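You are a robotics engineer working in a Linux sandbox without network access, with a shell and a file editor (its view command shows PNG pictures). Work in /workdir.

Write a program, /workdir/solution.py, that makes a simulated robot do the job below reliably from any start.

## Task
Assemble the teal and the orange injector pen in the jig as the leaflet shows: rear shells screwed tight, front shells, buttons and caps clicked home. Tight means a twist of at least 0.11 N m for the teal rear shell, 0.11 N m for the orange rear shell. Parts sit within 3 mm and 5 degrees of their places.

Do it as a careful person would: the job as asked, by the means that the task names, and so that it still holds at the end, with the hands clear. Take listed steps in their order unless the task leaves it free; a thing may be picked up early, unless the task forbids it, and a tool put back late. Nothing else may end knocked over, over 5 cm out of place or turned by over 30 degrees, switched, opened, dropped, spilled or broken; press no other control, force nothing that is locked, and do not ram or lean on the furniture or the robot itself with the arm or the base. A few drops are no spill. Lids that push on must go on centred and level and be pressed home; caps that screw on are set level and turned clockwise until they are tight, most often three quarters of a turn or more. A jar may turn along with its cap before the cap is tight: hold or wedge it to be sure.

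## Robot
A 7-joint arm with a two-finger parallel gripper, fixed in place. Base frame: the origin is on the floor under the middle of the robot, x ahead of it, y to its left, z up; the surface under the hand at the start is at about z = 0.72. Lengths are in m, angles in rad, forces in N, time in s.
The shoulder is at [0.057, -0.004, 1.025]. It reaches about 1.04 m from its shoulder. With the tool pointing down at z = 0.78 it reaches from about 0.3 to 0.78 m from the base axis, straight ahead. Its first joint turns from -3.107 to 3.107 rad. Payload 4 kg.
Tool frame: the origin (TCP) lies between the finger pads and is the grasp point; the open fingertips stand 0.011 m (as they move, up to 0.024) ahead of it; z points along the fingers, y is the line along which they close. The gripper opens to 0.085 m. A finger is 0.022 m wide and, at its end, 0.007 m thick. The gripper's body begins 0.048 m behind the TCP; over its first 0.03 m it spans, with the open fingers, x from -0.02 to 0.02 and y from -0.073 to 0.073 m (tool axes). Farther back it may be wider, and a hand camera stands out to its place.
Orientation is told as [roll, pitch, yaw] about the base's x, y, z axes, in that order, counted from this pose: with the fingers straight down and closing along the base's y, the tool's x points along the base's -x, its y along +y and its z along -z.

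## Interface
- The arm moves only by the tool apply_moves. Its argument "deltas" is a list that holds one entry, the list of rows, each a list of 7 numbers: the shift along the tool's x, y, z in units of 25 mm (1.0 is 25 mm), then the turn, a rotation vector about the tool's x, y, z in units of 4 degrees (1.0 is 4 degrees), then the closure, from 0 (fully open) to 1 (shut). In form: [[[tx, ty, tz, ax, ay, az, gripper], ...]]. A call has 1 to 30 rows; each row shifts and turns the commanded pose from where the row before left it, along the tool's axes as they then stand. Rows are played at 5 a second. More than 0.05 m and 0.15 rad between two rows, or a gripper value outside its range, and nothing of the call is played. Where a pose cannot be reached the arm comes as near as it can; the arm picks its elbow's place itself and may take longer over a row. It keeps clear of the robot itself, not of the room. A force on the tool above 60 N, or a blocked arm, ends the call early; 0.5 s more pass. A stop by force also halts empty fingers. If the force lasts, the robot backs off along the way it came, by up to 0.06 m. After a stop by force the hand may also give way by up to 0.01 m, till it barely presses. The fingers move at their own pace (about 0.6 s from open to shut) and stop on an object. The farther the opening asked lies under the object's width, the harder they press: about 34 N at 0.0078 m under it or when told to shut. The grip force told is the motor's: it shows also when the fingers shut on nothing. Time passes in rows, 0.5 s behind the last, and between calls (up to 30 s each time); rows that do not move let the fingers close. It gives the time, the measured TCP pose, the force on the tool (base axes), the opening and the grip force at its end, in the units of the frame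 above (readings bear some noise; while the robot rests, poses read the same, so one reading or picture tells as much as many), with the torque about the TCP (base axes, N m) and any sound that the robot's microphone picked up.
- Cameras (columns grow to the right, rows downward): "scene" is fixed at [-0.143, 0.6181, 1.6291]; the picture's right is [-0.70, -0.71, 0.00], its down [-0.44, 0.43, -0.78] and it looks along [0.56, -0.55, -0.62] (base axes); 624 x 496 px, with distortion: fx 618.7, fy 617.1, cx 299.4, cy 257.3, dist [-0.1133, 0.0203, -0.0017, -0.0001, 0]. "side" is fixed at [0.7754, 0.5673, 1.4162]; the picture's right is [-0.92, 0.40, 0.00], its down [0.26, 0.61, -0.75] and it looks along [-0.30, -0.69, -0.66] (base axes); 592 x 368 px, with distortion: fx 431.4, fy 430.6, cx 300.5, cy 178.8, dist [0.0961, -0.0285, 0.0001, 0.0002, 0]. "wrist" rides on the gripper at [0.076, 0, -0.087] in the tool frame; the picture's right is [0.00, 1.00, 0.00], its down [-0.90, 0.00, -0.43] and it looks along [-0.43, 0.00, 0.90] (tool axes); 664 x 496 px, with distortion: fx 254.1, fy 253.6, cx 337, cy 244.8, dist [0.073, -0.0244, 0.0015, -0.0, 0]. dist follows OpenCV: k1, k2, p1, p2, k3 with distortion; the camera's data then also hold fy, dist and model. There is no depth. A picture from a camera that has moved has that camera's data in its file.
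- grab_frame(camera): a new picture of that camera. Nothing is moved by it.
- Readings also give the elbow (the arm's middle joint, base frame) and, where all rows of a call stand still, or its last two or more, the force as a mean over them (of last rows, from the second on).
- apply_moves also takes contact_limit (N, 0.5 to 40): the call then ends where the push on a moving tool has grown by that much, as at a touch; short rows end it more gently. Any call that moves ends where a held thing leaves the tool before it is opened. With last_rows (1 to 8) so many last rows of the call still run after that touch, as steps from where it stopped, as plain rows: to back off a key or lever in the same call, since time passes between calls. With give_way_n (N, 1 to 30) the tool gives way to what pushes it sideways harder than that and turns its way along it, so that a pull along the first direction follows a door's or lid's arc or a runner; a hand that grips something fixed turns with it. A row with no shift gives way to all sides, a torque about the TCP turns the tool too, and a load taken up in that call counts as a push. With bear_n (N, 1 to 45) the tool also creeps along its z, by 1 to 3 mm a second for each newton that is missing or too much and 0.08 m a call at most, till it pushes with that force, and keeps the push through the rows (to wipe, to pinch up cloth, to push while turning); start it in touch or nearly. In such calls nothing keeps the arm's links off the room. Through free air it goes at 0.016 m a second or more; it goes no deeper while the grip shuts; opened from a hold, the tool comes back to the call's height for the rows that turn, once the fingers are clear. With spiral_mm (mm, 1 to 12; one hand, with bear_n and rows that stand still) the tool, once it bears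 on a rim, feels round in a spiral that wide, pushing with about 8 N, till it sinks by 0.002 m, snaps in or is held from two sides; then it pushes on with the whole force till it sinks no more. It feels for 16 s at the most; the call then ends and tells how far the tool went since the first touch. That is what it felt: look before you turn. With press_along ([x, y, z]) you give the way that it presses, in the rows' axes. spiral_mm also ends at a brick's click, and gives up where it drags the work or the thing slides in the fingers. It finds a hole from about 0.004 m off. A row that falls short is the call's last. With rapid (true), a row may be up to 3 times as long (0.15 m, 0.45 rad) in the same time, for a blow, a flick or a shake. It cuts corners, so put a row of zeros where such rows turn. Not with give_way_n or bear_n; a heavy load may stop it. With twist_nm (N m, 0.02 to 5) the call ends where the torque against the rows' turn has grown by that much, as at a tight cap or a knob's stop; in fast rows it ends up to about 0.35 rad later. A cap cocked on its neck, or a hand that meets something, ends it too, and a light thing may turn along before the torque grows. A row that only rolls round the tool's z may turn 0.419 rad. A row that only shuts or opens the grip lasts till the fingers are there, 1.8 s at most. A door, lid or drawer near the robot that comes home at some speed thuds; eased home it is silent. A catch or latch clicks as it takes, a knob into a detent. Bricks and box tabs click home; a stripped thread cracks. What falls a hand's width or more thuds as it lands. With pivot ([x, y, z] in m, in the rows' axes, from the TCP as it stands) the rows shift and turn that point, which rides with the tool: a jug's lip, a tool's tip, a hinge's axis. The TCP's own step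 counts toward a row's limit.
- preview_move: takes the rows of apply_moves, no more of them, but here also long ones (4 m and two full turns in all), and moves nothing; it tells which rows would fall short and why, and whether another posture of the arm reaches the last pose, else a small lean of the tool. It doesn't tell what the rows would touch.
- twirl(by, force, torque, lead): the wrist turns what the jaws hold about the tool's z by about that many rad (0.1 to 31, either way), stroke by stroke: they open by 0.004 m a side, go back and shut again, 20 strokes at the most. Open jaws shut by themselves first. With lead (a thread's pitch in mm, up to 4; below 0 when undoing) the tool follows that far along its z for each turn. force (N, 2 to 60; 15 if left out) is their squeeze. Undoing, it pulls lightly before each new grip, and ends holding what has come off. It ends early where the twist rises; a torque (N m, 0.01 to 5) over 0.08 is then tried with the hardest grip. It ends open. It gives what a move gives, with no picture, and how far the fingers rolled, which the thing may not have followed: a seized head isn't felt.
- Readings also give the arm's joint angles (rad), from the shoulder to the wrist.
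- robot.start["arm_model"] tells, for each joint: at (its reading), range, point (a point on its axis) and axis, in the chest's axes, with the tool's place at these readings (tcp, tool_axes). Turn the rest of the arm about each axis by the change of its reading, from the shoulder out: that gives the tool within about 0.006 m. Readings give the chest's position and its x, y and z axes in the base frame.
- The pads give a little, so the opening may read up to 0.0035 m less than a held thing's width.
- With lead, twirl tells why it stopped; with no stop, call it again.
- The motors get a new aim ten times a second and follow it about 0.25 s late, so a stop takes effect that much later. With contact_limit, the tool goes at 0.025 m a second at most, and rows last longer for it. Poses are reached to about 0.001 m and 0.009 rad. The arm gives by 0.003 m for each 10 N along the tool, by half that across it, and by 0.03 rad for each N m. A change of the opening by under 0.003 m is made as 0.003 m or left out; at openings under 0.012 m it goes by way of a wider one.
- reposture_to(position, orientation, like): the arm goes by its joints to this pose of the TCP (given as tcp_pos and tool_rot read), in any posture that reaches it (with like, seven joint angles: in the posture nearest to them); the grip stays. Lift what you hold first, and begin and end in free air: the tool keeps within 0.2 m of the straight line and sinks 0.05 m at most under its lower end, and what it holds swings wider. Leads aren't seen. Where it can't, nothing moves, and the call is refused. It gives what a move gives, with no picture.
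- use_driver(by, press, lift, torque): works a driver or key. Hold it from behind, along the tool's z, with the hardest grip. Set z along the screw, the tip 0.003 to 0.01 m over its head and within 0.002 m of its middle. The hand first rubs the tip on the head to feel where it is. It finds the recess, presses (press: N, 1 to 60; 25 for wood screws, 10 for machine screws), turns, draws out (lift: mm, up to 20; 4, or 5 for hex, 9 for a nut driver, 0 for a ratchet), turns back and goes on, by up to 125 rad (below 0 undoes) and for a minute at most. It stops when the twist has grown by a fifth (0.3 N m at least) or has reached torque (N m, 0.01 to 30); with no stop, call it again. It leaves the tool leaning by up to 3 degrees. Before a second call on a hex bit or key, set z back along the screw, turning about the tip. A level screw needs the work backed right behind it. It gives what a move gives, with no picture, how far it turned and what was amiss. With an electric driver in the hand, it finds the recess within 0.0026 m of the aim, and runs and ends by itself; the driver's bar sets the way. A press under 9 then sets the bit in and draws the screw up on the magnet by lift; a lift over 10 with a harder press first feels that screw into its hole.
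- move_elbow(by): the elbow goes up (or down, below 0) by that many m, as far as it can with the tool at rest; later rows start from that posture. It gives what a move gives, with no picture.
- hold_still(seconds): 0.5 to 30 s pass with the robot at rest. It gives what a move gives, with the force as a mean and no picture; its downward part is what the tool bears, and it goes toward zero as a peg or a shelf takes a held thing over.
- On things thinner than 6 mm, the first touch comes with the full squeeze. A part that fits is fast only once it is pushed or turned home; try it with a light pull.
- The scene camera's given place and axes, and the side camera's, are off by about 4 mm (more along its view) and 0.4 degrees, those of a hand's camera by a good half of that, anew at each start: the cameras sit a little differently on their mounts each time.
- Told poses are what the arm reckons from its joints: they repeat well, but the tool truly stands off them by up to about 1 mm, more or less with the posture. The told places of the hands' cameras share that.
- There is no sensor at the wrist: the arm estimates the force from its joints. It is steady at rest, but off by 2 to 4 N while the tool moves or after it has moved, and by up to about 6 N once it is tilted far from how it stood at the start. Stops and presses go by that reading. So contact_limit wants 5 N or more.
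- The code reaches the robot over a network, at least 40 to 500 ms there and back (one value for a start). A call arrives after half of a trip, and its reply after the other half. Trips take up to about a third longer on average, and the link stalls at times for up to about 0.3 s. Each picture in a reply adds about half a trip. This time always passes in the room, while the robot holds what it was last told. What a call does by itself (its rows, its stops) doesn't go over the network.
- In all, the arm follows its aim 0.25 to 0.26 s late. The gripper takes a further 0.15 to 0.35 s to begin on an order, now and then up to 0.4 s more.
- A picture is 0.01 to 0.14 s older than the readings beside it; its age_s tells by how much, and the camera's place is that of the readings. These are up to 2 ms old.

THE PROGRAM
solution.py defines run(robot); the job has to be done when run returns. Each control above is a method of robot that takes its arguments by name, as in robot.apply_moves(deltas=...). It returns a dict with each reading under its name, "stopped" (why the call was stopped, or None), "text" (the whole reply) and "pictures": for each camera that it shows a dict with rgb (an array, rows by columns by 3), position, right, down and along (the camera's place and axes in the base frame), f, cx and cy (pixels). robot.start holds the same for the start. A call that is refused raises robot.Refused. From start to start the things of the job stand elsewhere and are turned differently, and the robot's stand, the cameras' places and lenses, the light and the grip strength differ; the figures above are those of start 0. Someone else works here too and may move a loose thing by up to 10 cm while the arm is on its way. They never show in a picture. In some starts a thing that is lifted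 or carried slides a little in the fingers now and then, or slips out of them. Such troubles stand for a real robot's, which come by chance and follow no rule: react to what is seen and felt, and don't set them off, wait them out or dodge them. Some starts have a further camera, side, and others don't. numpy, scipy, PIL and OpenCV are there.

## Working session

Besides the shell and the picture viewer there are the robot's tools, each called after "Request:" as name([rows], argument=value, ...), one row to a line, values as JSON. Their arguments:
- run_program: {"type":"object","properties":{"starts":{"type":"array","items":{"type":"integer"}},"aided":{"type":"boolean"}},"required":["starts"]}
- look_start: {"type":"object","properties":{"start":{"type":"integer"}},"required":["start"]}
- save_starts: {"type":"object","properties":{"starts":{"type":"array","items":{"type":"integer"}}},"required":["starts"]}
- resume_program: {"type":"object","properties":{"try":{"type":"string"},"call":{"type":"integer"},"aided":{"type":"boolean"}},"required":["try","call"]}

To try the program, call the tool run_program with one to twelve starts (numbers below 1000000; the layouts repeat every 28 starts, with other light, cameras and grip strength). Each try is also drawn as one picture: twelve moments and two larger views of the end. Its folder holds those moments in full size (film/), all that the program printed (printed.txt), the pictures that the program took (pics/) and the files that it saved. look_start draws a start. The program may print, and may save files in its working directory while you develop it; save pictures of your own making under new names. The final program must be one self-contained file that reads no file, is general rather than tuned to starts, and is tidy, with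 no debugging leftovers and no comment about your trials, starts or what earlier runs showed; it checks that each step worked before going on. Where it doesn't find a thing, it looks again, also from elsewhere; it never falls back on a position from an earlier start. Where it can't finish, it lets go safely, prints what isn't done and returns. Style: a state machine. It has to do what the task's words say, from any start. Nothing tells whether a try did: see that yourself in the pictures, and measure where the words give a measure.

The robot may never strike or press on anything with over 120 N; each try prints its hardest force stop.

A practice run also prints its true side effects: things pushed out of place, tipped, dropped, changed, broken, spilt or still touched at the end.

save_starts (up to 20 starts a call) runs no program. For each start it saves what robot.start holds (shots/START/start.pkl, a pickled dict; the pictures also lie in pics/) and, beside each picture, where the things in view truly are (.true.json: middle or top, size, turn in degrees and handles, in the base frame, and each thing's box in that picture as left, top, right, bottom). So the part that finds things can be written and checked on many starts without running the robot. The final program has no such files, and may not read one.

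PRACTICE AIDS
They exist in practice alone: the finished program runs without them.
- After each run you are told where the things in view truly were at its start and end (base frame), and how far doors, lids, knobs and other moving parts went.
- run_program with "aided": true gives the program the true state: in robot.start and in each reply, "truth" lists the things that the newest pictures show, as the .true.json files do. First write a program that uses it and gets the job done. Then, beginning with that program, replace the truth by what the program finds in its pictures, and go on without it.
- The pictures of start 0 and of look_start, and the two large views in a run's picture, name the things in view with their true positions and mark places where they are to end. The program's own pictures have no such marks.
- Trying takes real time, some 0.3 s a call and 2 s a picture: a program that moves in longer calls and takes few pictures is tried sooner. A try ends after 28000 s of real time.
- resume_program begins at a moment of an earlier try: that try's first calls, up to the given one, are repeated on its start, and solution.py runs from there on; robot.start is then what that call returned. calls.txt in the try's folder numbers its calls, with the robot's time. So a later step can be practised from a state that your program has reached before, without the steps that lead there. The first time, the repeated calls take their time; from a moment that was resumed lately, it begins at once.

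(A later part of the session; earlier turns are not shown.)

View /workdir/v/m0.png

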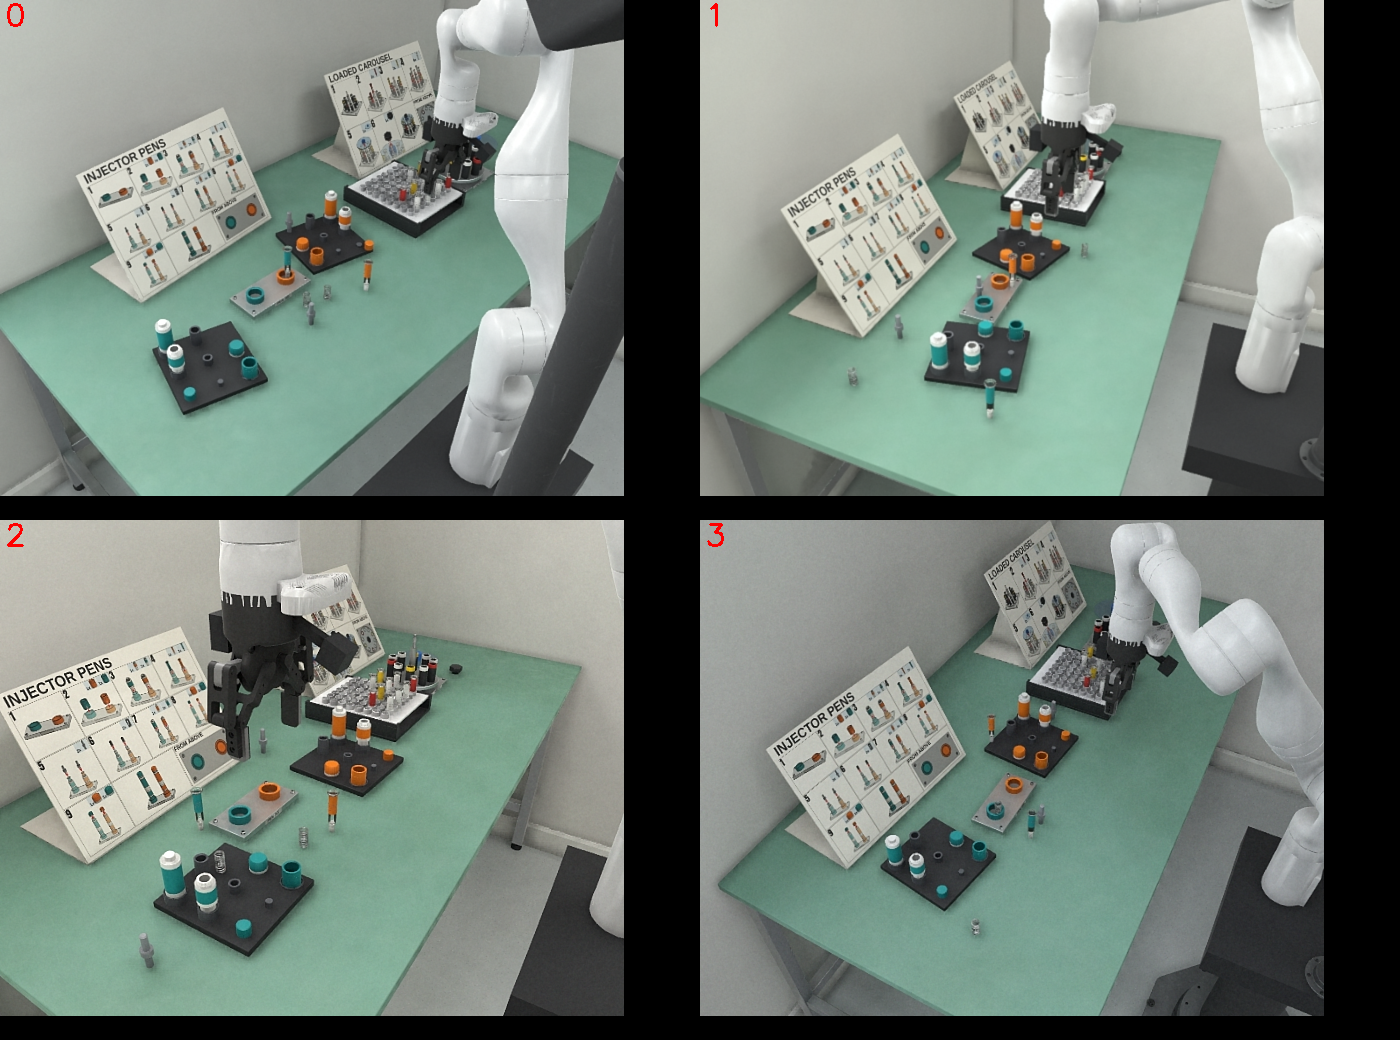

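View /workdir/v/m4.png

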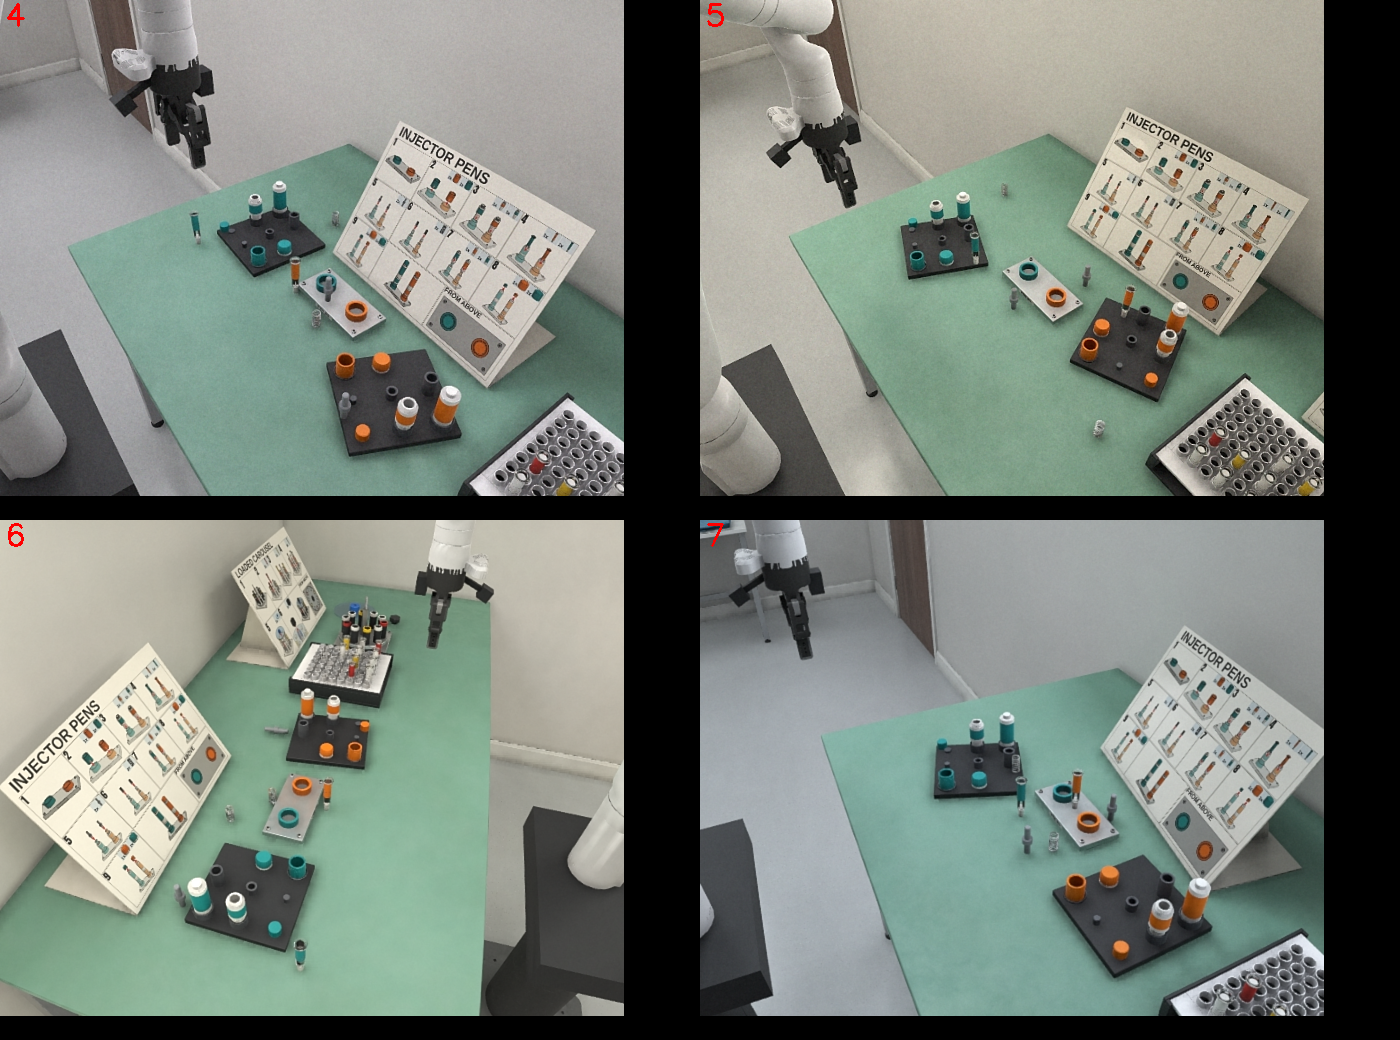

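Request:
look_start(start=2)

```text
time: 0.0
tcp_pos: [0.4604, 0.2892, 1.0468]
tool_rot: [0.0, -0.002, 0.002]
contact_force: [0.0, 0.0, 0.0]
moment: [0.0, 0.0, 0.0]
width: 0.0851
finger_force: 0.1
joint angles: [0.513, 0.459, -0.182, 1.267, 0.082, 1.421, 2.454]
elbow: [0.224, 0.086, 1.403]
chest position: [0.0001, 0.0, 1.0248]
chest axes: [[1.0, 0.0004, 0.0], [-0.0004, 1.0, 0.0], [0.0, 0.0, 1.0]]
pictures: runs/003_start2/pics/000_scene.png, runs/003_start2/pics/000_wrist.png, runs/003_start2/pics/000_side.png
```

```bash
cd /workdir; cat > cam.py <<'E'
import numpy as np, cv2, json, pickle
def K(p): return np.array([[p['f'],0,p['cx']],[0,p.get('fy',p['f']),p['cy']],[0,0,1.]])
def Rm(p): return np.array([p['right'],p['down'],p['along']],float)
def ray(p,uv):
    uv=np.asarray(uv,float).reshape(-1,1,2)
    n=cv2.undistortPoints(uv,K(p),np.array(p['dist'],float)).reshape(-1,2)
    return np.c_[n,np.ones(len(n))]@Rm(p)
def onz(p,uv,z):
    r=ray(p,uv); o=np.array(p['position']); return o+r*((z-o[2])/r[:,2])[:,None]
def proj(p,X):
    c=(np.asarray(X,float).reshape(-1,3)-p['position'])@Rm(p).T
    return cv2.projectPoints(c,np.zeros(3),np.zeros(3),K(p),np.array(p['dist'],float))[0].reshape(-1,2)
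def load(path):
    p=json.load(open(path+'.json')); p['rgb']=cv2.imread(path+'.png')[...,::-1].copy(); p['position']=np.array(p['position']); return p
E
python3 -c "
from cam import *
p=load('shots/0/pics/000_scene')
print(onz(p,[[141,302],[271,218]],0.72))
s=load('shots/0/pics/000_side')
def tri(a,ua,b,ub):
    r1=ray(a,ua)[0];r2=ray(b,ub)[0]
    t=np.linalg.lstsq(np.c_[r1,-r2],b['position']-a['position'],rcond=None)[0]
    return a['position']+t[0]*r1,b['position']+t[1]*r2
print(tri(p,[223,107],s,[9,117]))
print(tri(p,[76,176],s,[30,300]))
print(onz(p,[[230,299],[254,317],[311,280],[293,267]],0.732))
"
```

```text
[[ 0.80697125  0.17186752  0.72      ]
 [ 0.84566304 -0.24832997  0.72      ]]
(array([ 0.97498176, -0.21984379,  0.99587377]), array([ 0.97441935, -0.21847917,  0.99307502]))
(array([0.93457142, 0.19410794, 0.99492621]), array([0.93459115, 0.19398825, 0.99503976]))
[[ 0.66769787  0.03322391  0.732     ]
 [ 0.58930766  0.03302389  0.732     ]
 [ 0.59012113 -0.13664343  0.732     ]
 [ 0.65138744 -0.13986884  0.732     ]]
```

```bash
cd /workdir; cat > base.py <<'E'
import numpy as np, cv2, pickle, os
from scipy.spatial.transform import Rotation as Rot
R0=np.diag([-1.,1,-1])
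def rot_of(rpy): return Rot.from_euler('xyz',rpy).as_matrix()@R0
def rpy_of(R): return Rot.from_matrix(R@R0).as_euler('xyz')
class Arm:
    def __init__(s,robot):
        s.r=robot; s.last=robot.start; s.g=1-robot.start['width']/0.085; s.g=min(1,max(0,s.g)); s.n=0
    @property
    def p(s): return np.array(s.last['tcp_pos'])
    @property
    def R(s): return rot_of(s.last['tool_rot'])
    def rows(s,p0,Ra,p1,Rb,g,step=0.04,ang=0.14):
        rv=Rot.from_matrix(Ra.T@Rb).as_rotvec()
        n=max(1,int(np.ceil(max(np.linalg.norm(p1-p0)/step,np.linalg.norm(rv)/ang))))
        out=[];R=Ra
        for i in range(n):
            out.append([*(R.T@(p1-p0)/n/0.025),*(np.degrees(rv/n)/4),g]); R=R@Rot.from_rotvec(rv/n).as_matrix()
        return [[float(x) for x in r] for r in out]
    def play(s,rows,**kw):
        for i in range(0,len(rows),30):
            s.last=s.r.apply_moves(deltas=[rows[i:i+30]],**kw)
            if s.last['stopped']: break
        return s.last
    def go(s,p,R=None,g=None,step=0.04,**kw):
        if g is not None: s.g=g
        R=s.R if R is None else R
        r=s.play(s.rows(s.p,s.R,np.array(p,float),R,s.g,step),**kw)
        return r
    def show(s,tag=''):
        l=s.last
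        print(tag,'t',l['time'],'p',l['tcp_pos'],'r',l['tool_rot'],'F',l['contact_force'],'M',l['moment'],'w',l['width'],'ff',l['finger_force'],'stop',l['stopped'], {k:v for k,v in l.items() if k not in ('time','tcp_pos','tool_rot','contact_force','moment','width','finger_force','stopped','text','pictures','truth','joint angles','elbow','chest position','chest axes','arm_model')},list(l.get('pictures',{})))
    def pic(s,cam='wrist'):
        return s.r.grab_frame(camera=cam)['pictures'][cam]
E
cat base.py > solution.py; cat >> solution.py <<'E'
def run(robot):
    print(os.getcwd(), os.listdir('.'), os.path.exists('/workdir/base.py'), [x for x in dir(robot)])
    a=Arm(robot)
    BL=np.array([0.807,0.172,0.72]);BR=np.array([0.846,-0.248,0.72]);TL=np.array([0.935,0.194,0.995])
    u=(BR-BL);v=TL-BL; n=np.cross(u,v); n/=np.linalg.norm(n)
    print(n)
    yaw=np.arctan2(-n[1],-n[0])
    R=rot_of([0,-0.55,yaw])
    a.go([0.55,0.0,1.0]); a.show(); print(a.last['text'])
    for fv in (0.75,0.5,0.3):
      for fu in (0.15,0.38,0.62,0.85):
        X=BL+u*fu+v*fv
        look=-n*0.9+np.array([0,0,-0.3]); look/=np.linalg.norm(look)
        cam=X-look*0.155
        p=cam-R@np.array([0.076,0,-0.087])
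        tip=p+R[:,2]*0.025
        print('tip dist',(tip-BL)@n,'z',tip[2])
        if tip[2]<0.84: p[2]+=0.84-tip[2]
        a.go(p,R); a.show(str(p.round(4)))
        q=a.pic()
    print(q.keys())
    a.go([0.55,0.0,1.0]); a.show()
E
```

```text
(no output)
```

Request:
run_program(starts=[0])

```text
start 0: the program ran to its end; ended at 30 s after 26 calls; force stops 0; side effects: none; picture: runs/004_start0/film.png
truly, at the start (base frame, m): teal nose cap middle [0.472, 0.137, 0.748], turned -106.0 degrees; teal labelled syringe middle [0.627, -0.108, 0.773], turned -160.0 degrees; plunger rod middle [0.495, -0.049, 0.749], turned -59.0 degrees; drive spring middle [0.527, -0.131, 0.737], turned -76.0 degrees; orange nose cap middle [0.621, -0.194, 0.748], turned -103.0 degrees; orange labelled syringe middle [0.486, -0.213, 0.761], turned -34.0 degrees; plunger rod middle [0.751, -0.231, 0.761], turned 43.0 degrees; drive spring middle [0.541, -0.082, 0.737], turned 66.0 degrees; teal front shell middle [0.565, 0.235, 0.767], turned -106.0 degrees; teal rear shell middle [0.624, 0.218, 0.774], turned -106.0 degrees; teal trigger button middle [0.505, 0.252, 0.74], turned -106.0 degrees; teal safety cap middle [0.532, 0.12, 0.743], turned -106.0 degrees; orange front shell middle [0.654, -0.325, 0.767], turned -103.0 degrees; orange rear shell middle [0.715, -0.338, 0.774], turned -103.0 degrees; orange trigger button middle [0.572, -0.321, 0.74], turned -136.0 degrees; orange safety cap middle [0.681, -0.208, 0.743], turned -103.0 degrees
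truly, at the end (base frame, m): teal nose cap middle [0.472, 0.137, 0.748], turned -106.0 degrees; teal labelled syringe middle [0.627, -0.108, 0.773], turned -160.0 degrees; plunger rod middle [0.495, -0.049, 0.749], turned -59.0 degrees; drive spring middle [0.527, -0.131, 0.737], turned -76.0 degrees; orange nose cap middle [0.621, -0.194, 0.748], turned -103.0 degrees; orange labelled syringe middle [0.486, -0.213, 0.761], turned -34.0 degrees; plunger rod middle [0.751, -0.231, 0.761], turned 43.0 degrees; drive spring middle [0.541, -0.082, 0.737], turned 66.0 degrees; teal front shell middle [0.565, 0.235, 0.767], turned -106.0 degrees; teal rear shell middle [0.624, 0.218, 0.774], turned -106.0 degrees; teal trigger button middle [0.505, 0.252, 0.74], turned -106.0 degrees; teal safety cap middle [0.532, 0.12, 0.743], turned -106.0 degrees; orange front shell middle [0.654, -0.325, 0.767], turned -103.0 degrees; orange rear shell middle [0.715, -0.338, 0.774], turned -103.0 degrees; orange trigger button middle [0.572, -0.321, 0.74], turned -136.0 degrees; orange safety cap middle [0.681, -0.208, 0.743], turned -103.0 degrees
ow a turn about the tool's z of": [0.175, -5.934]} []
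tip dist 0.014527413009515978 z 0.9013870795598404
[0.8684 0.1192 0.9227] t 15.0 p [0.8677, 0.1197, 0.9228] r [-0.005, -0.551, 0.096] F [-0.7, -1.8, 0.5] M [0.26, 0.16, -0.1] w 0.0851 ff 0.1 stop None {"joints allow a turn about the tool's z of": [0.175, -6.283]} []
tip dist 0.014527413009516033 z 0.9013870795598404
[0.8774 0.0226 0.9227] t 16.3 p [0.8785, 0.0229, 0.923] r [0.007, -0.552, 0.091] F [-0.4, -0.8, 0.9] M [0.07, 0.25, -0.2] w 0.0851 ff 0.1 stop None {"joints allow a turn about the tool's z of": [0.349, -6.283]} []
tip dist 0.014527413009515978 z 0.9013870795598404
[ 0.8868 -0.0782  0.9227] t 17.7 p [0.8859, -0.0788, 0.922] r [-0.005, -0.543, 0.094] F [-1.5, -0.4, 0.3] M [0.08, -0.06, -0.17] w 0.0851 ff 0.0 stop None {"joints allow a turn about the tool's z of": [0.524, -6.109]} []
tip dist 0.014527413009516033 z 0.9013870795598404
[ 0.8957 -0.1748  0.9227] t 19.1 p [0.8952, -0.175, 0.9224] r [0.002, -0.55, 0.091] F [-0.4, -1.8, -0.2] M [0.26, -0.06, 0.02] w 0.0851 ff 0.0 stop None {"joints allow a turn about the tool's z of": [0.524, -5.76]} []
tip dist 0.014527413009516066 z 0.8463870795598405
[0.8428 0.1148 0.8677] t 21.4 p [0.8437, 0.1139, 0.8676] r [-0.003, -0.55, 0.091] F [-0.4, -0.2, 2.2] M [0.04, 0.31, -0.12] w 0.0851 ff 0.0 stop None {"joints allow a turn about the tool's z of": [0.349, -6.283]} []
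tip dist 0.014527413009516115 z 0.8463870795598405
[0.8518 0.0182 0.8677] t 22.8 p [0.8516, 0.0196, 0.8681] r [0.002, -0.552, 0.092] F [-1.3, -0.8, 0.7] M [0.27, 0.13, -0.13] w 0.0851 ff 0.1 stop None {"joints allow a turn about the tool's z of": [0.524, -6.283]} []
tip dist 0.014527413009516073 z 0.8463870795598405
[ 0.8612 -0.0826  0.8677] t 24.8 p [0.8621, -0.0814, 0.8675] r [0.005, -0.552, 0.094] F [-1.0, -0.3, 0.2] M [0.03, 0.12, -0.21] w 0.0851 ff 0.1 stop None {"joints allow a turn about the tool's z of": [0.698, -6.283]} []
tip dist 0.014527413009516122 z 0.8463870795598405
[ 0.8701 -0.1792  0.8677] t 26.2 p [0.8695, -0.1804, 0.868] r [0.0, -0.548, 0.093] F [-1.5, -0.9, 1.6] M [0.14, 0.01, -0.27] w 0.0851 ff 0.0 stop None {"joints allow a turn about the tool's z of": [0.698, -5.934]} []
dict_keys(['position', 'right', 'down', 'along', 'f', 'cx', 'cy', 'fy', 'dist', 'model', 'age_s', 'rgb'])
 t 29.6 p [0.5506, -0.0001, 0.9995] r [0.0, -0.548, 0.093] F [-0.9, -1.7, 0.0] M [0.25, -0.08, -0.23] w 0.0851 ff 0.1 stop None {"joints allow a turn about the tool's z of": [1.047, -6.283]} []
```

```bash
cd /workdir; ls runs/004_start0 runs/004_start0/pics; head -c 3500 runs/004_start0/printed.txt; head -5 runs/004_start0/calls.txt | cut -c1-300
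```

```text
runs/004_start0:
calls.txt
film
film.png
pics
printed.txt
solution.py

runs/004_start0/pics:
000_scene.json
000_scene.png
000_side.json
000_side.png
000_wrist.json
000_wrist.png
004_wrist.json
004_wrist.png
006_wrist.json
006_wrist.png
008_wrist.json
008_wrist.png
011_wrist.json
011_wrist.png
013_wrist.json
013_wrist.png
015_wrist.json
015_wrist.png
018_wrist.json
018_wrist.png
020_wrist.json
020_wrist.png
022_wrist.json
022_wrist.png
025_wrist.json
025_wrist.png
027_wrist.json
027_wrist.png
029_wrist.json
029_wrist.png
/workdir/runs/004_start0 ['.link', 'solution.py', 'printed.txt', 'pics'] True ['Refused', '__class__', '__delattr__', '__dict__', '__dir__', '__doc__', '__eq__', '__firstlineno__', '__format__', '__ge__', '__getattr__', '__getattribute__', '__getstate__', '__gt__', '__hash__', '__init__', '__init_subclass__', '__le__', '__lt__', '__module__', '__ne__', '__new__', '__reduce__', '__reduce_ex__', '__repr__', '__setattr__', '__sizeof__', '__static_attributes__', '__str__', '__subclasshook__', '__weakref__', '_answer', '_n', 'start']
[-0.9008494  -0.0836503   0.42599647]
 t 2.6 p [0.5499, -0.0003, 0.9995] r [-0.002, 0.002, 0.0] F [-1.4, -0.4, -0.5] M [0.16, -0.29, -0.25] w 0.0851 ff 0.0 stop None {"joints allow a turn about the tool's z of": [0.0, -6.283]} []
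time: 2.6
tcp_pos: [0.5499, -0.0003, 0.9995]
tool_rot: [-0.002, 0.002, 0.0]
contact_force: [-1.4, -0.4, -0.5]
moment: [0.16, -0.29, -0.25]
width: 0.0851
finger_force: 0.0
joint angles: [0.119, 0.468, 0.192, 1.405, -0.089, 1.279, -3.063]
elbow: [0.2502, 0.0171, 1.4]
joints allow a turn about the tool's z of: [0.0, -6.283]
chest position: [-0.0, 0.0001, 1.0248]
chest axes: [[1.0, 0.0001, 0.0], [-0.0001, 1.0, 0.0], [0.0, 0.0, 1.0]]
tip dist 0.014527413009516078 z 0.9701370795598405
[0.9004 0.1247 0.9915] t 6.4 p [0.9008, 0.124, 0.9933] r [0.005, -0.557, 0.091] F [-1.9, -0.7, 1.2] M [0.17, 0.08, -0.16] w 0.0851 ff 0.0 stop None {"joints allow a turn about the tool's z of": [0.0, -6.109]} []
tip dist 0.014527413009516148 z 0.9701370795598405
[0.9094 0.0281 0.9915] t 8.6 p [0.9093, 0.0285, 0.9905] r [-0.004, -0.55, 0.089] F [-0.5, -0.5, -0.3] M [0.11, 0.14, -0.18] w 0.0851 ff 0.2 stop None {"joints allow a turn about the tool's z of": [0.0, -6.109]} []
tip dist 0.014527413009516092 z 0.9701370795598405
[ 0.9188 -0.0727  0.9915] t 10.6 p [0.9161, -0.0561, 0.9901] r [0.0, -0.55, 0.093] F [1.1, -1.4, 1.3] M [0.24, 0.28, -0.18] w 0.0851 ff 0.2 stop None {'out of reach, approached as far as the arm can': 'row 3 (row 3: joint 4 at its end (1 is at the shoulder); short by 0.017 m and 0.0 rad)', "joints allow a turn about the tool's z of": [0.175, -5.934]} []
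tip dist 0.014527413009516162 z 0.9701370795598405
[ 0.9277 -0.1693  0.9915] t 12.7 p [0.9159, -0.0746, 0.9904] r [0.0, -0.557, 0.092] F [-1.5, -0.2, 1.3] M [0.08, -0.02, -0.17] w 0.0851 ff 0.0 stop None {'out of reach, approached as far as the arm can': 'row 1 (row 1: joint 4 at its end (1 is at the shoulder); short by 0.019 m and 0.0 rad)', "joints allow a turn about the tool's z of": [0.175, -5.934]} []
tip dist 0.014527413009515978 z 0.9013870795598404
[0.8684 0.1192 0.9227] t 15.0 p [0.8677, 0.1197, 0.9228] r [-0.005, -0.551, 0.096] F [-0.7, -1.8, 0.5] M [0.26, 0.16, -0.1] w 0.0851 ff 0.1 stop None {"joints allow a turn about the tool's z of": [0.175, -6.283]} []
tip dist 0.014527413009516033 z 0.9013870795598404
[0.8774 0.0226 0.9227] t 16.3 p [0.8785, 0.0229, 0.923] r [0.007, -0.552, 0.091] F [-0.4, -0.8, 0.9] M [0.07, 0.25, -0.2] w 0.0851 ff 0.1 stop None {"joints allow a turn about the tool's z of": [0.349, -6.283]} []
tip dist 0.014527413009515978 z 0.9013870795598404
[ 0.8868 -0.0782  0.9227] t 17.7 p [0.8859, -0.0788, 0.922] r [-0.005, -0.543, 0.094] F [-1.5, -0.4, 0.3] M [0.08, -0.06, -0.17] w 0.0851 ff 0.0 stop None {"joints allow a turn about the tool's z of": [0.524, -6.109]} []
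tip dist 0.014527413009516033 z 0.9013870795598404
[ 0.8957 -0.1748  0.9227] t 19.1 p [0.8952, -0.175, 0.9224] r [0.002, -0.55, 0.091] F [-0.4, -1.8, -0.1 2.6 s apply_moves
2 6.4 s apply_moves
3 6.4 s grab_frame
4 8.6 s apply_moves
5 8.7 s grab_frame
```

```bash
cd /workdir; cat > leaf.py <<'E'
from cam import *
import glob
BL=np.array([0.807,0.172,0.72]);BR=np.array([0.846,-0.248,0.72]);TL=np.array([0.935,0.194,0.995])
u=BR-BL; v=TL-BL
fs=sorted(glob.glob('runs/004_start0/pics/0*_wrist.png'))[1:]
ims=[cv2.imread(f) for f in fs]
cv2.imwrite('v/a.png',np.vstack([np.hstack([ims[0],ims[1]]),np.hstack([ims[4],ims[6]])]))
E
python3 leaf.py
```

```text
(no output)
```

View /workdir/v/a.png

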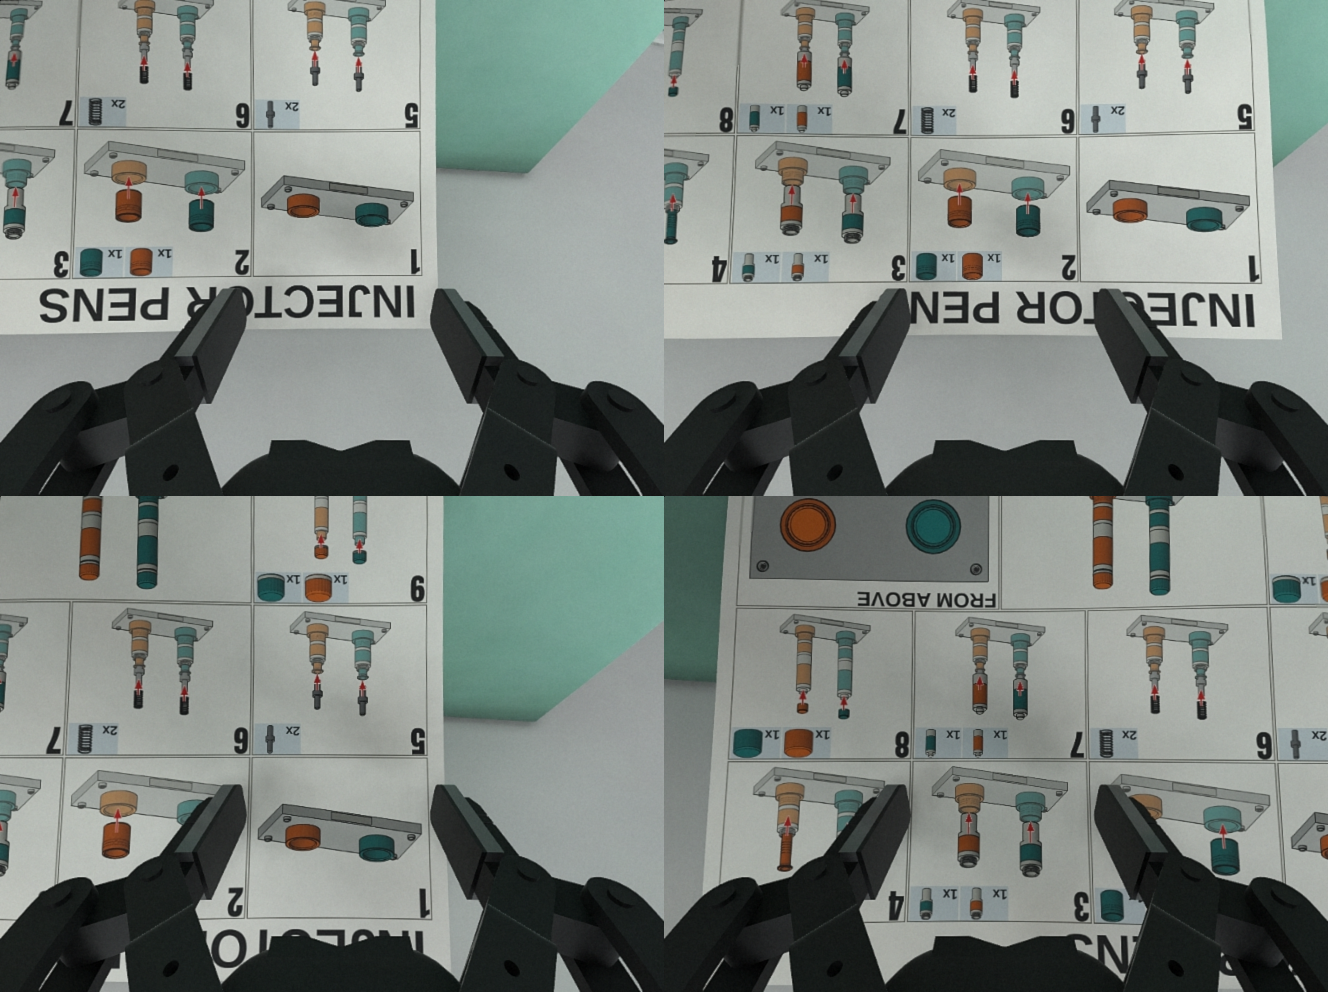

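```bash
cd /workdir; cat > leaf.py <<'E'
from cam import *
import glob
fs=sorted(glob.glob('runs/004_start0/pics/0*_wrist.png'))[1:]
ims=[cv2.imread(f) for f in fs]
def c(i,x0,y0,x1,y1,s=3.5): return cv2.resize(ims[i][y0:y1,x0:x1][::-1,::-1],None,fx=s,fy=s,interpolation=cv2.INTER_CUBIC)
a=c(2,60,0,460,290)
cv2.imwrite('v/a.png',cv2.convertScaleAbs(a,alpha=1.4))
cv2.imwrite('v/b.png',cv2.convertScaleAbs(c(9,100,0,600,290,2.8),alpha=1.4))
E
python3 leaf.py
```

```text
(no output)
```

View /workdir/v/a.png

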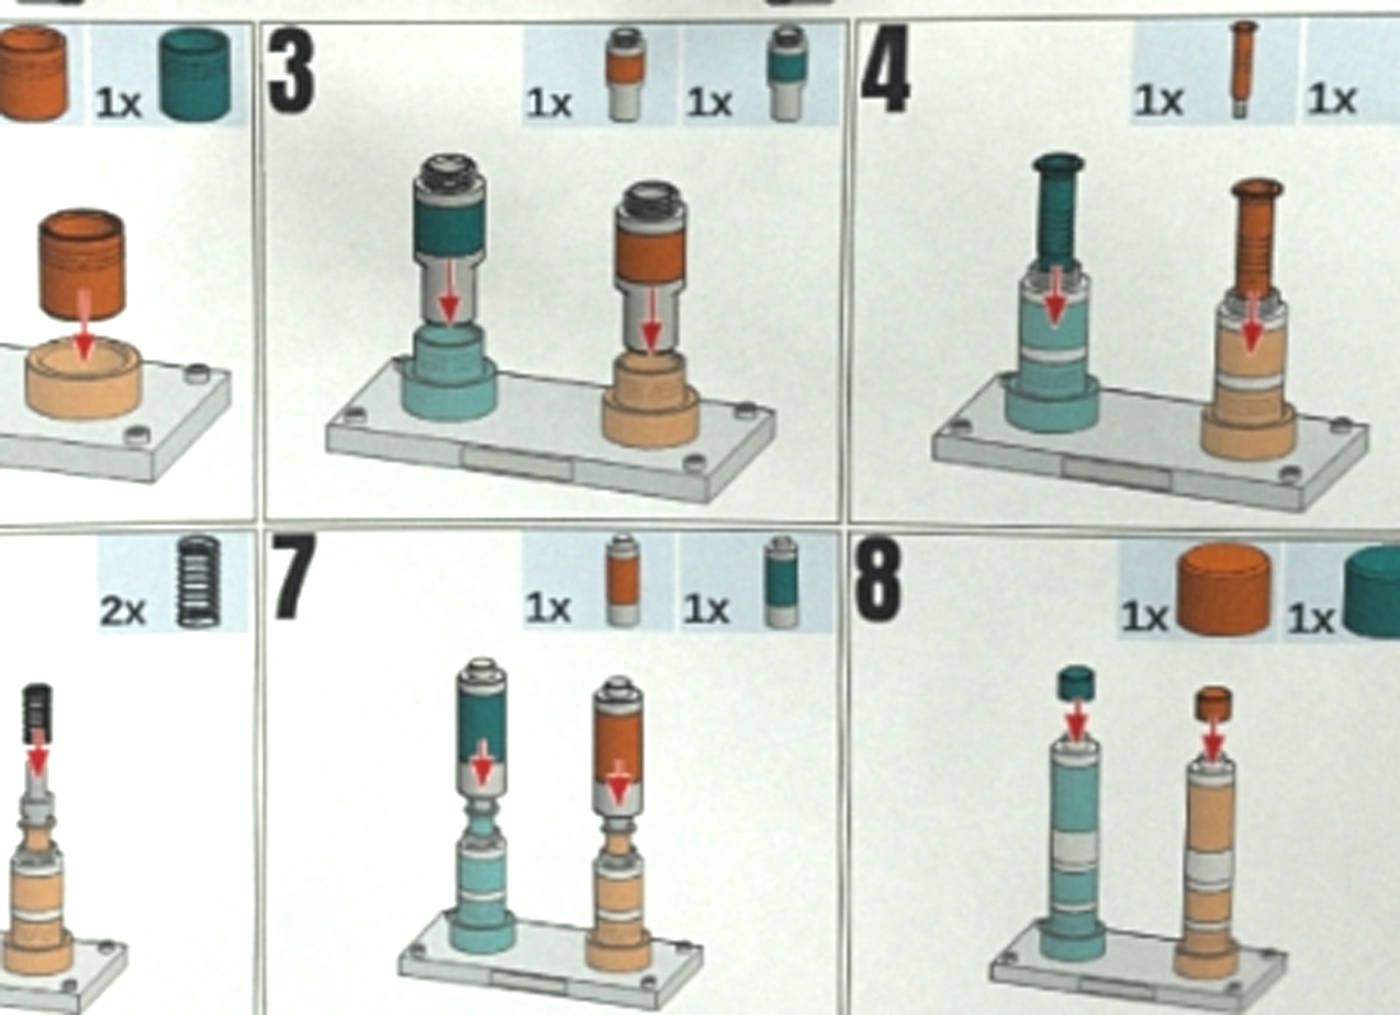

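View /workdir/v/b.png

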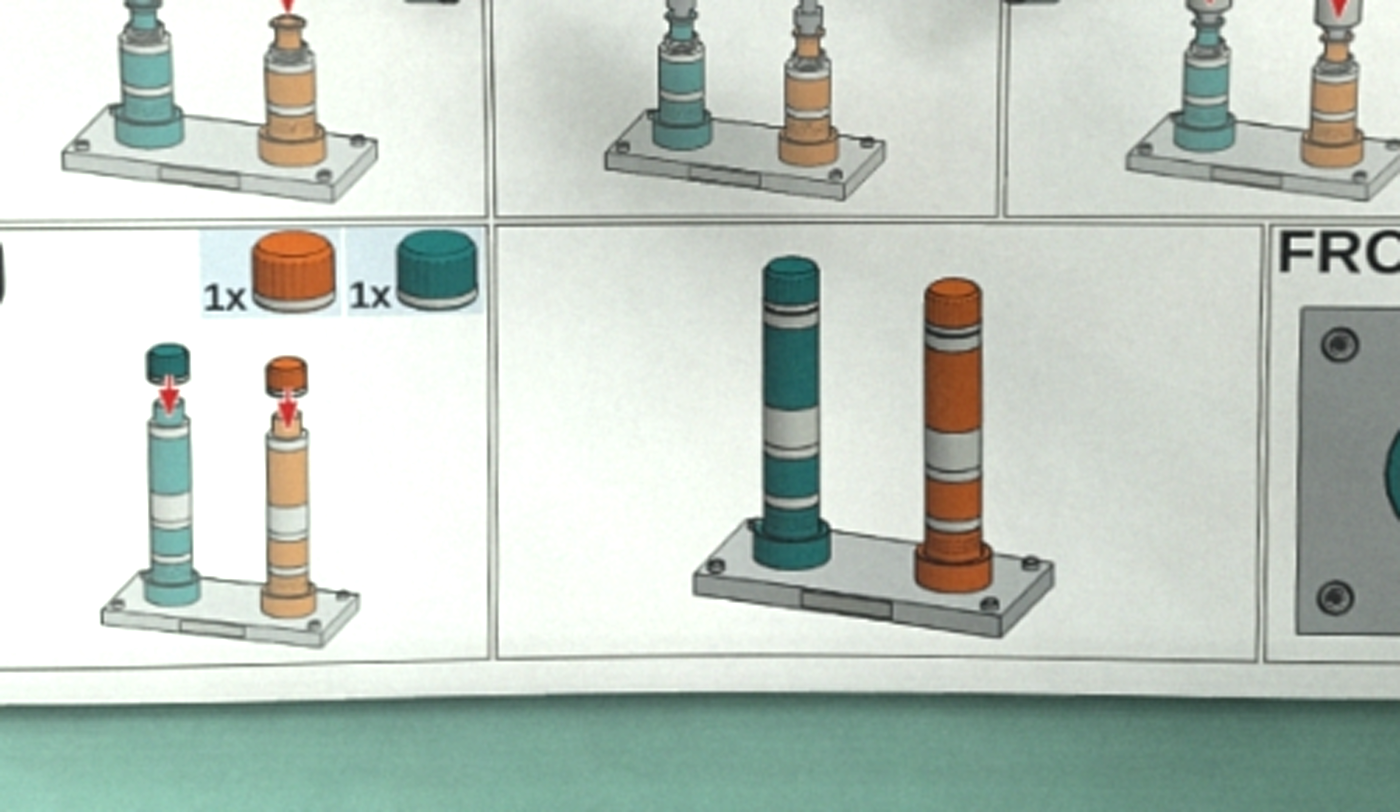

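```bash
cd /workdir
cat base.py > solution.py; cat >> solution.py <<'E'
def run(robot):
    a=Arm(robot)
    def look(X,yaw,tilt,d):
        R=Rot.from_euler('z',yaw).as_matrix()@rot_of([0,tilt,0])
        al=R@np.array([-0.43,0,0.9])
        p=np.array(X)-al*d-R@np.array([0.076,0,-0.087])
        a.go(p,R); a.show(str(p.round(4))); a.pic()
    a.go([0.45,-0.3,0.98],rot_of([0,0,0.8]))
    look([0.49,-0.21,0.80],1.2,-0.6,0.17)
    a.go(a.p+[0,0,0.1])
    a.go([0.45,-0.12,0.95],rot_of([0,0,0.8]))
    look([0.51,-0.09,0.775],0.4,-0.6,0.17)
    look([0.495,-0.049,0.775],0.4,-0.6,0.145)
    a.go(a.p+[0,0,0.12])
    a.go([0.45,0.15,0.95],rot_of([0,0,0.8]))
    look([0.50,0.13,0.775],0.8,-0.6,0.16)
    a.go(a.p+[0,0,0.12])
    a.go([0.55,0.15,0.95],rot_of([0,0,1.3]))
    look([0.59,0.225,0.80],1.3,-0.6,0.17)
    a.go(a.p+[0,0,0.12])
    a.go([0.55,0.15,0.95],rot_of([0,0,2.]))
    for y in (1.57,3.14,4.5):
        a.go([0.56,0.19,0.88],rot_of([0,0,y])); a.pic()
    for y in (4.5,3.14,1.57):
        a.go([0.62,-0.06,0.86],rot_of([0,0,y])); a.pic()
    for y in (1.57,3.14,4.5):
        a.go([0.62,-0.06,1.0],rot_of([0,0,y])); a.pic()
    for g in (0.25,0.5,0.75,1.0):
        a.g=g
        a.play([[0,0,0,0,0,0,g]]); a.show(); a.pic(); a.pic('side')
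E
```

```text
(no output)
```

Request:
run_program(starts=[0])

```text
start 0: the program ran to its end; ended at 51 s after 49 calls; force stops 0; side effects: none; picture: runs/005_start0/film.png
truly, at the start (base frame, m): teal nose cap middle [0.472, 0.137, 0.748], turned -106.0 degrees; teal labelled syringe middle [0.627, -0.108, 0.773], turned -160.0 degrees; plunger rod middle [0.495, -0.049, 0.749], turned -59.0 degrees; drive spring middle [0.527, -0.131, 0.737], turned -76.0 degrees; orange nose cap middle [0.621, -0.194, 0.748], turned -103.0 degrees; orange labelled syringe middle [0.486, -0.213, 0.761], turned -34.0 degrees; plunger rod middle [0.751, -0.231, 0.761], turned 43.0 degrees; drive spring middle [0.541, -0.082, 0.737], turned 66.0 degrees; teal front shell middle [0.565, 0.235, 0.767], turned -106.0 degrees; teal rear shell middle [0.624, 0.218, 0.774], turned -106.0 degrees; teal trigger button middle [0.505, 0.252, 0.74], turned -106.0 degrees; teal safety cap middle [0.532, 0.12, 0.743], turned -106.0 degrees; orange front shell middle [0.654, -0.325, 0.767], turned -103.0 degrees; orange rear shell middle [0.715, -0.338, 0.774], turned -103.0 degrees; orange trigger button middle [0.572, -0.321, 0.74], turned -136.0 degrees; orange safety cap middle [0.681, -0.208, 0.743], turned -103.0 degrees
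truly, at the end (base frame, m): teal nose cap middle [0.472, 0.137, 0.748], turned -106.0 degrees; teal labelled syringe middle [0.627, -0.108, 0.773], turned -160.0 degrees; plunger rod middle [0.495, -0.049, 0.749], turned -59.0 degrees; drive spring middle [0.527, -0.131, 0.737], turned -76.0 degrees; orange nose cap middle [0.621, -0.194, 0.748], turned -103.0 degrees; orange labelled syringe middle [0.486, -0.213, 0.761], turned -34.0 degrees; plunger rod middle [0.751, -0.231, 0.761], turned 43.0 degrees; drive spring middle [0.541, -0.082, 0.737], turned 66.0 degrees; teal front shell middle [0.565, 0.235, 0.767], turned -106.0 degrees; teal rear shell middle [0.624, 0.218, 0.774], turned -106.0 degrees; teal trigger button middle [0.505, 0.252, 0.74], turned -106.0 degrees; teal safety cap middle [0.532, 0.12, 0.743], turned -106.0 degrees; orange front shell middle [0.654, -0.325, 0.767], turned -103.0 degrees; orange rear shell middle [0.715, -0.338, 0.774], turned -103.0 degrees; orange trigger button middle [0.572, -0.321, 0.74], turned -136.0 degrees; orange safety cap middle [0.681, -0.208, 0.743], turned -103.0 degrees
[ 0.4774 -0.2425  0.8561] t 3.6 p [0.4774, -0.2422, 0.856] r [-0.004, -0.599, 1.204] F [-2.4, -1.7, 1.1] M [0.15, -0.21, -0.13] w 0.0851 ff 0.0 stop None {"joints allow a turn about the tool's z of": [2.443, -5.061]} []
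[ 0.4779 -0.1036  0.8311] t 8.5 p [0.4783, -0.1032, 0.8305] r [0.002, -0.593, 0.408] F [-0.2, -1.4, 0.2] M [0.18, 0.14, -0.05] w 0.0851 ff 0.1 stop None {"joints allow a turn about the tool's z of": [2.443, -6.283]} []
[ 0.4828 -0.0542  0.8186] t 9.6 p [0.4832, -0.0541, 0.819] r [0.0, -0.607, 0.391] F [-1.8, -2.7, 0.1] M [0.16, -0.07, -0.1] w 0.0851 ff 0.1 stop None {"joints allow a turn about the tool's z of": [2.269, -6.283]} []
[0.4817 0.1112 0.8261] t 15.0 p [0.4807, 0.1117, 0.8253] r [0.005, -0.6, 0.803] F [-1.6, -1.7, 0.8] M [0.26, -0.01, -0.18] w 0.0851 ff 0.1 stop None {"joints allow a turn about the tool's z of": [2.094, -6.283]} []
[0.5807 0.1914 0.8561] t 19.7 p [0.5801, 0.1922, 0.8559] r [-0.002, -0.599, 1.304] F [-2.2, -1.7, -0.2] M [0.32, -0.06, -0.21] w 0.0851 ff 0.1 stop None {"joints allow a turn about the tool's z of": [1.92, -5.934]} []
 t 47.1 p [0.6195, -0.0596, 1.0011] r [0.002, 0.002, -1.787] F [-0.9, -0.9, -1.9] M [0.24, 0.03, -0.17] w 0.064 ff 0.1 stop None {'mean force': [-0.76, -0.97, -1.7], "joints allow a turn about the tool's z of": [4.363, -2.269]} []
 t 48.4 p [0.6195, -0.0596, 1.0011] r [0.002, 0.002, -1.787] F [-0.7, -1.1, -1.6] M [0.27, 0.03, -0.17] w 0.0419 ff 0.1 stop None {'mean force': [-0.8, -0.99, -1.71], "joints allow a turn about the tool's z of": [4.363, -2.269]} []
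 t 49.8 p [0.6195, -0.0596, 1.0011] r [0.002, 0.002, -1.787] F [-0.9, -1.0, -1.8] M [0.26, 0.01, -0.16] w 0.0211 ff 0.1 stop None {'mean force': [-0.8, -0.97, -1.7], "joints allow a turn about the tool's z of": [4.363, -2.269]} []
 t 51.2 p [0.6195, -0.0596, 1.0011] r [0.002, 0.002, -1.787] F [-0.9, -0.8, -1.6] M [0.23, 0.01, -0.17] w 0.0 ff 25.7 stop None {'mean force': [-0.81, -0.91, -1.69], "joints allow a turn about the tool's z of": [4.363, -2.269]} []
```

```bash
cd /workdir; cat > mont.py <<'E'
import cv2,sys,numpy as np
def mont(ims,cols,out):
    h=max(i.shape[0] for i in ims); w=max(i.shape[1] for i in ims)
    rows=(len(ims)+cols-1)//cols
    M=np.zeros((rows*h,cols*w,3),np.uint8)
    for k,i in enumerate(ims): M[k//cols*h:k//cols*h+i.shape[0],k%cols*w:k%cols*w+i.shape[1]]=i
    cv2.imwrite(out,M)
if __name__=='__main__':
    ims=[]
    for f in sys.argv[2:]:
        i=cv2.imread(f); cv2.putText(i,f.split('/')[-1][:-4],(3,15),0,0.5,(0,0,255),1); ims.append(i)
    mont(ims,int(sys.argv[1]),'v/a.png')
E
ls runs/005_start0/pics/*wrist.png | xargs -n1 basename | tr '\n' ' '; python3 mont.py 2 $(ls runs/005_start0/pics/*wrist.png | sed -n '2,7p')
```

```text
000_wrist.png 003_wrist.png 008_wrist.png 010_wrist.png 015_wrist.png 020_wrist.png 024_wrist.png 027_wrist.png 029_wrist.png 031_wrist.png 034_wrist.png 036_wrist.png 038_wrist.png 041_wrist.png 043_wrist.png 045_wrist.png 049_wrist.png 052_wrist.png 055_wrist.png 
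```

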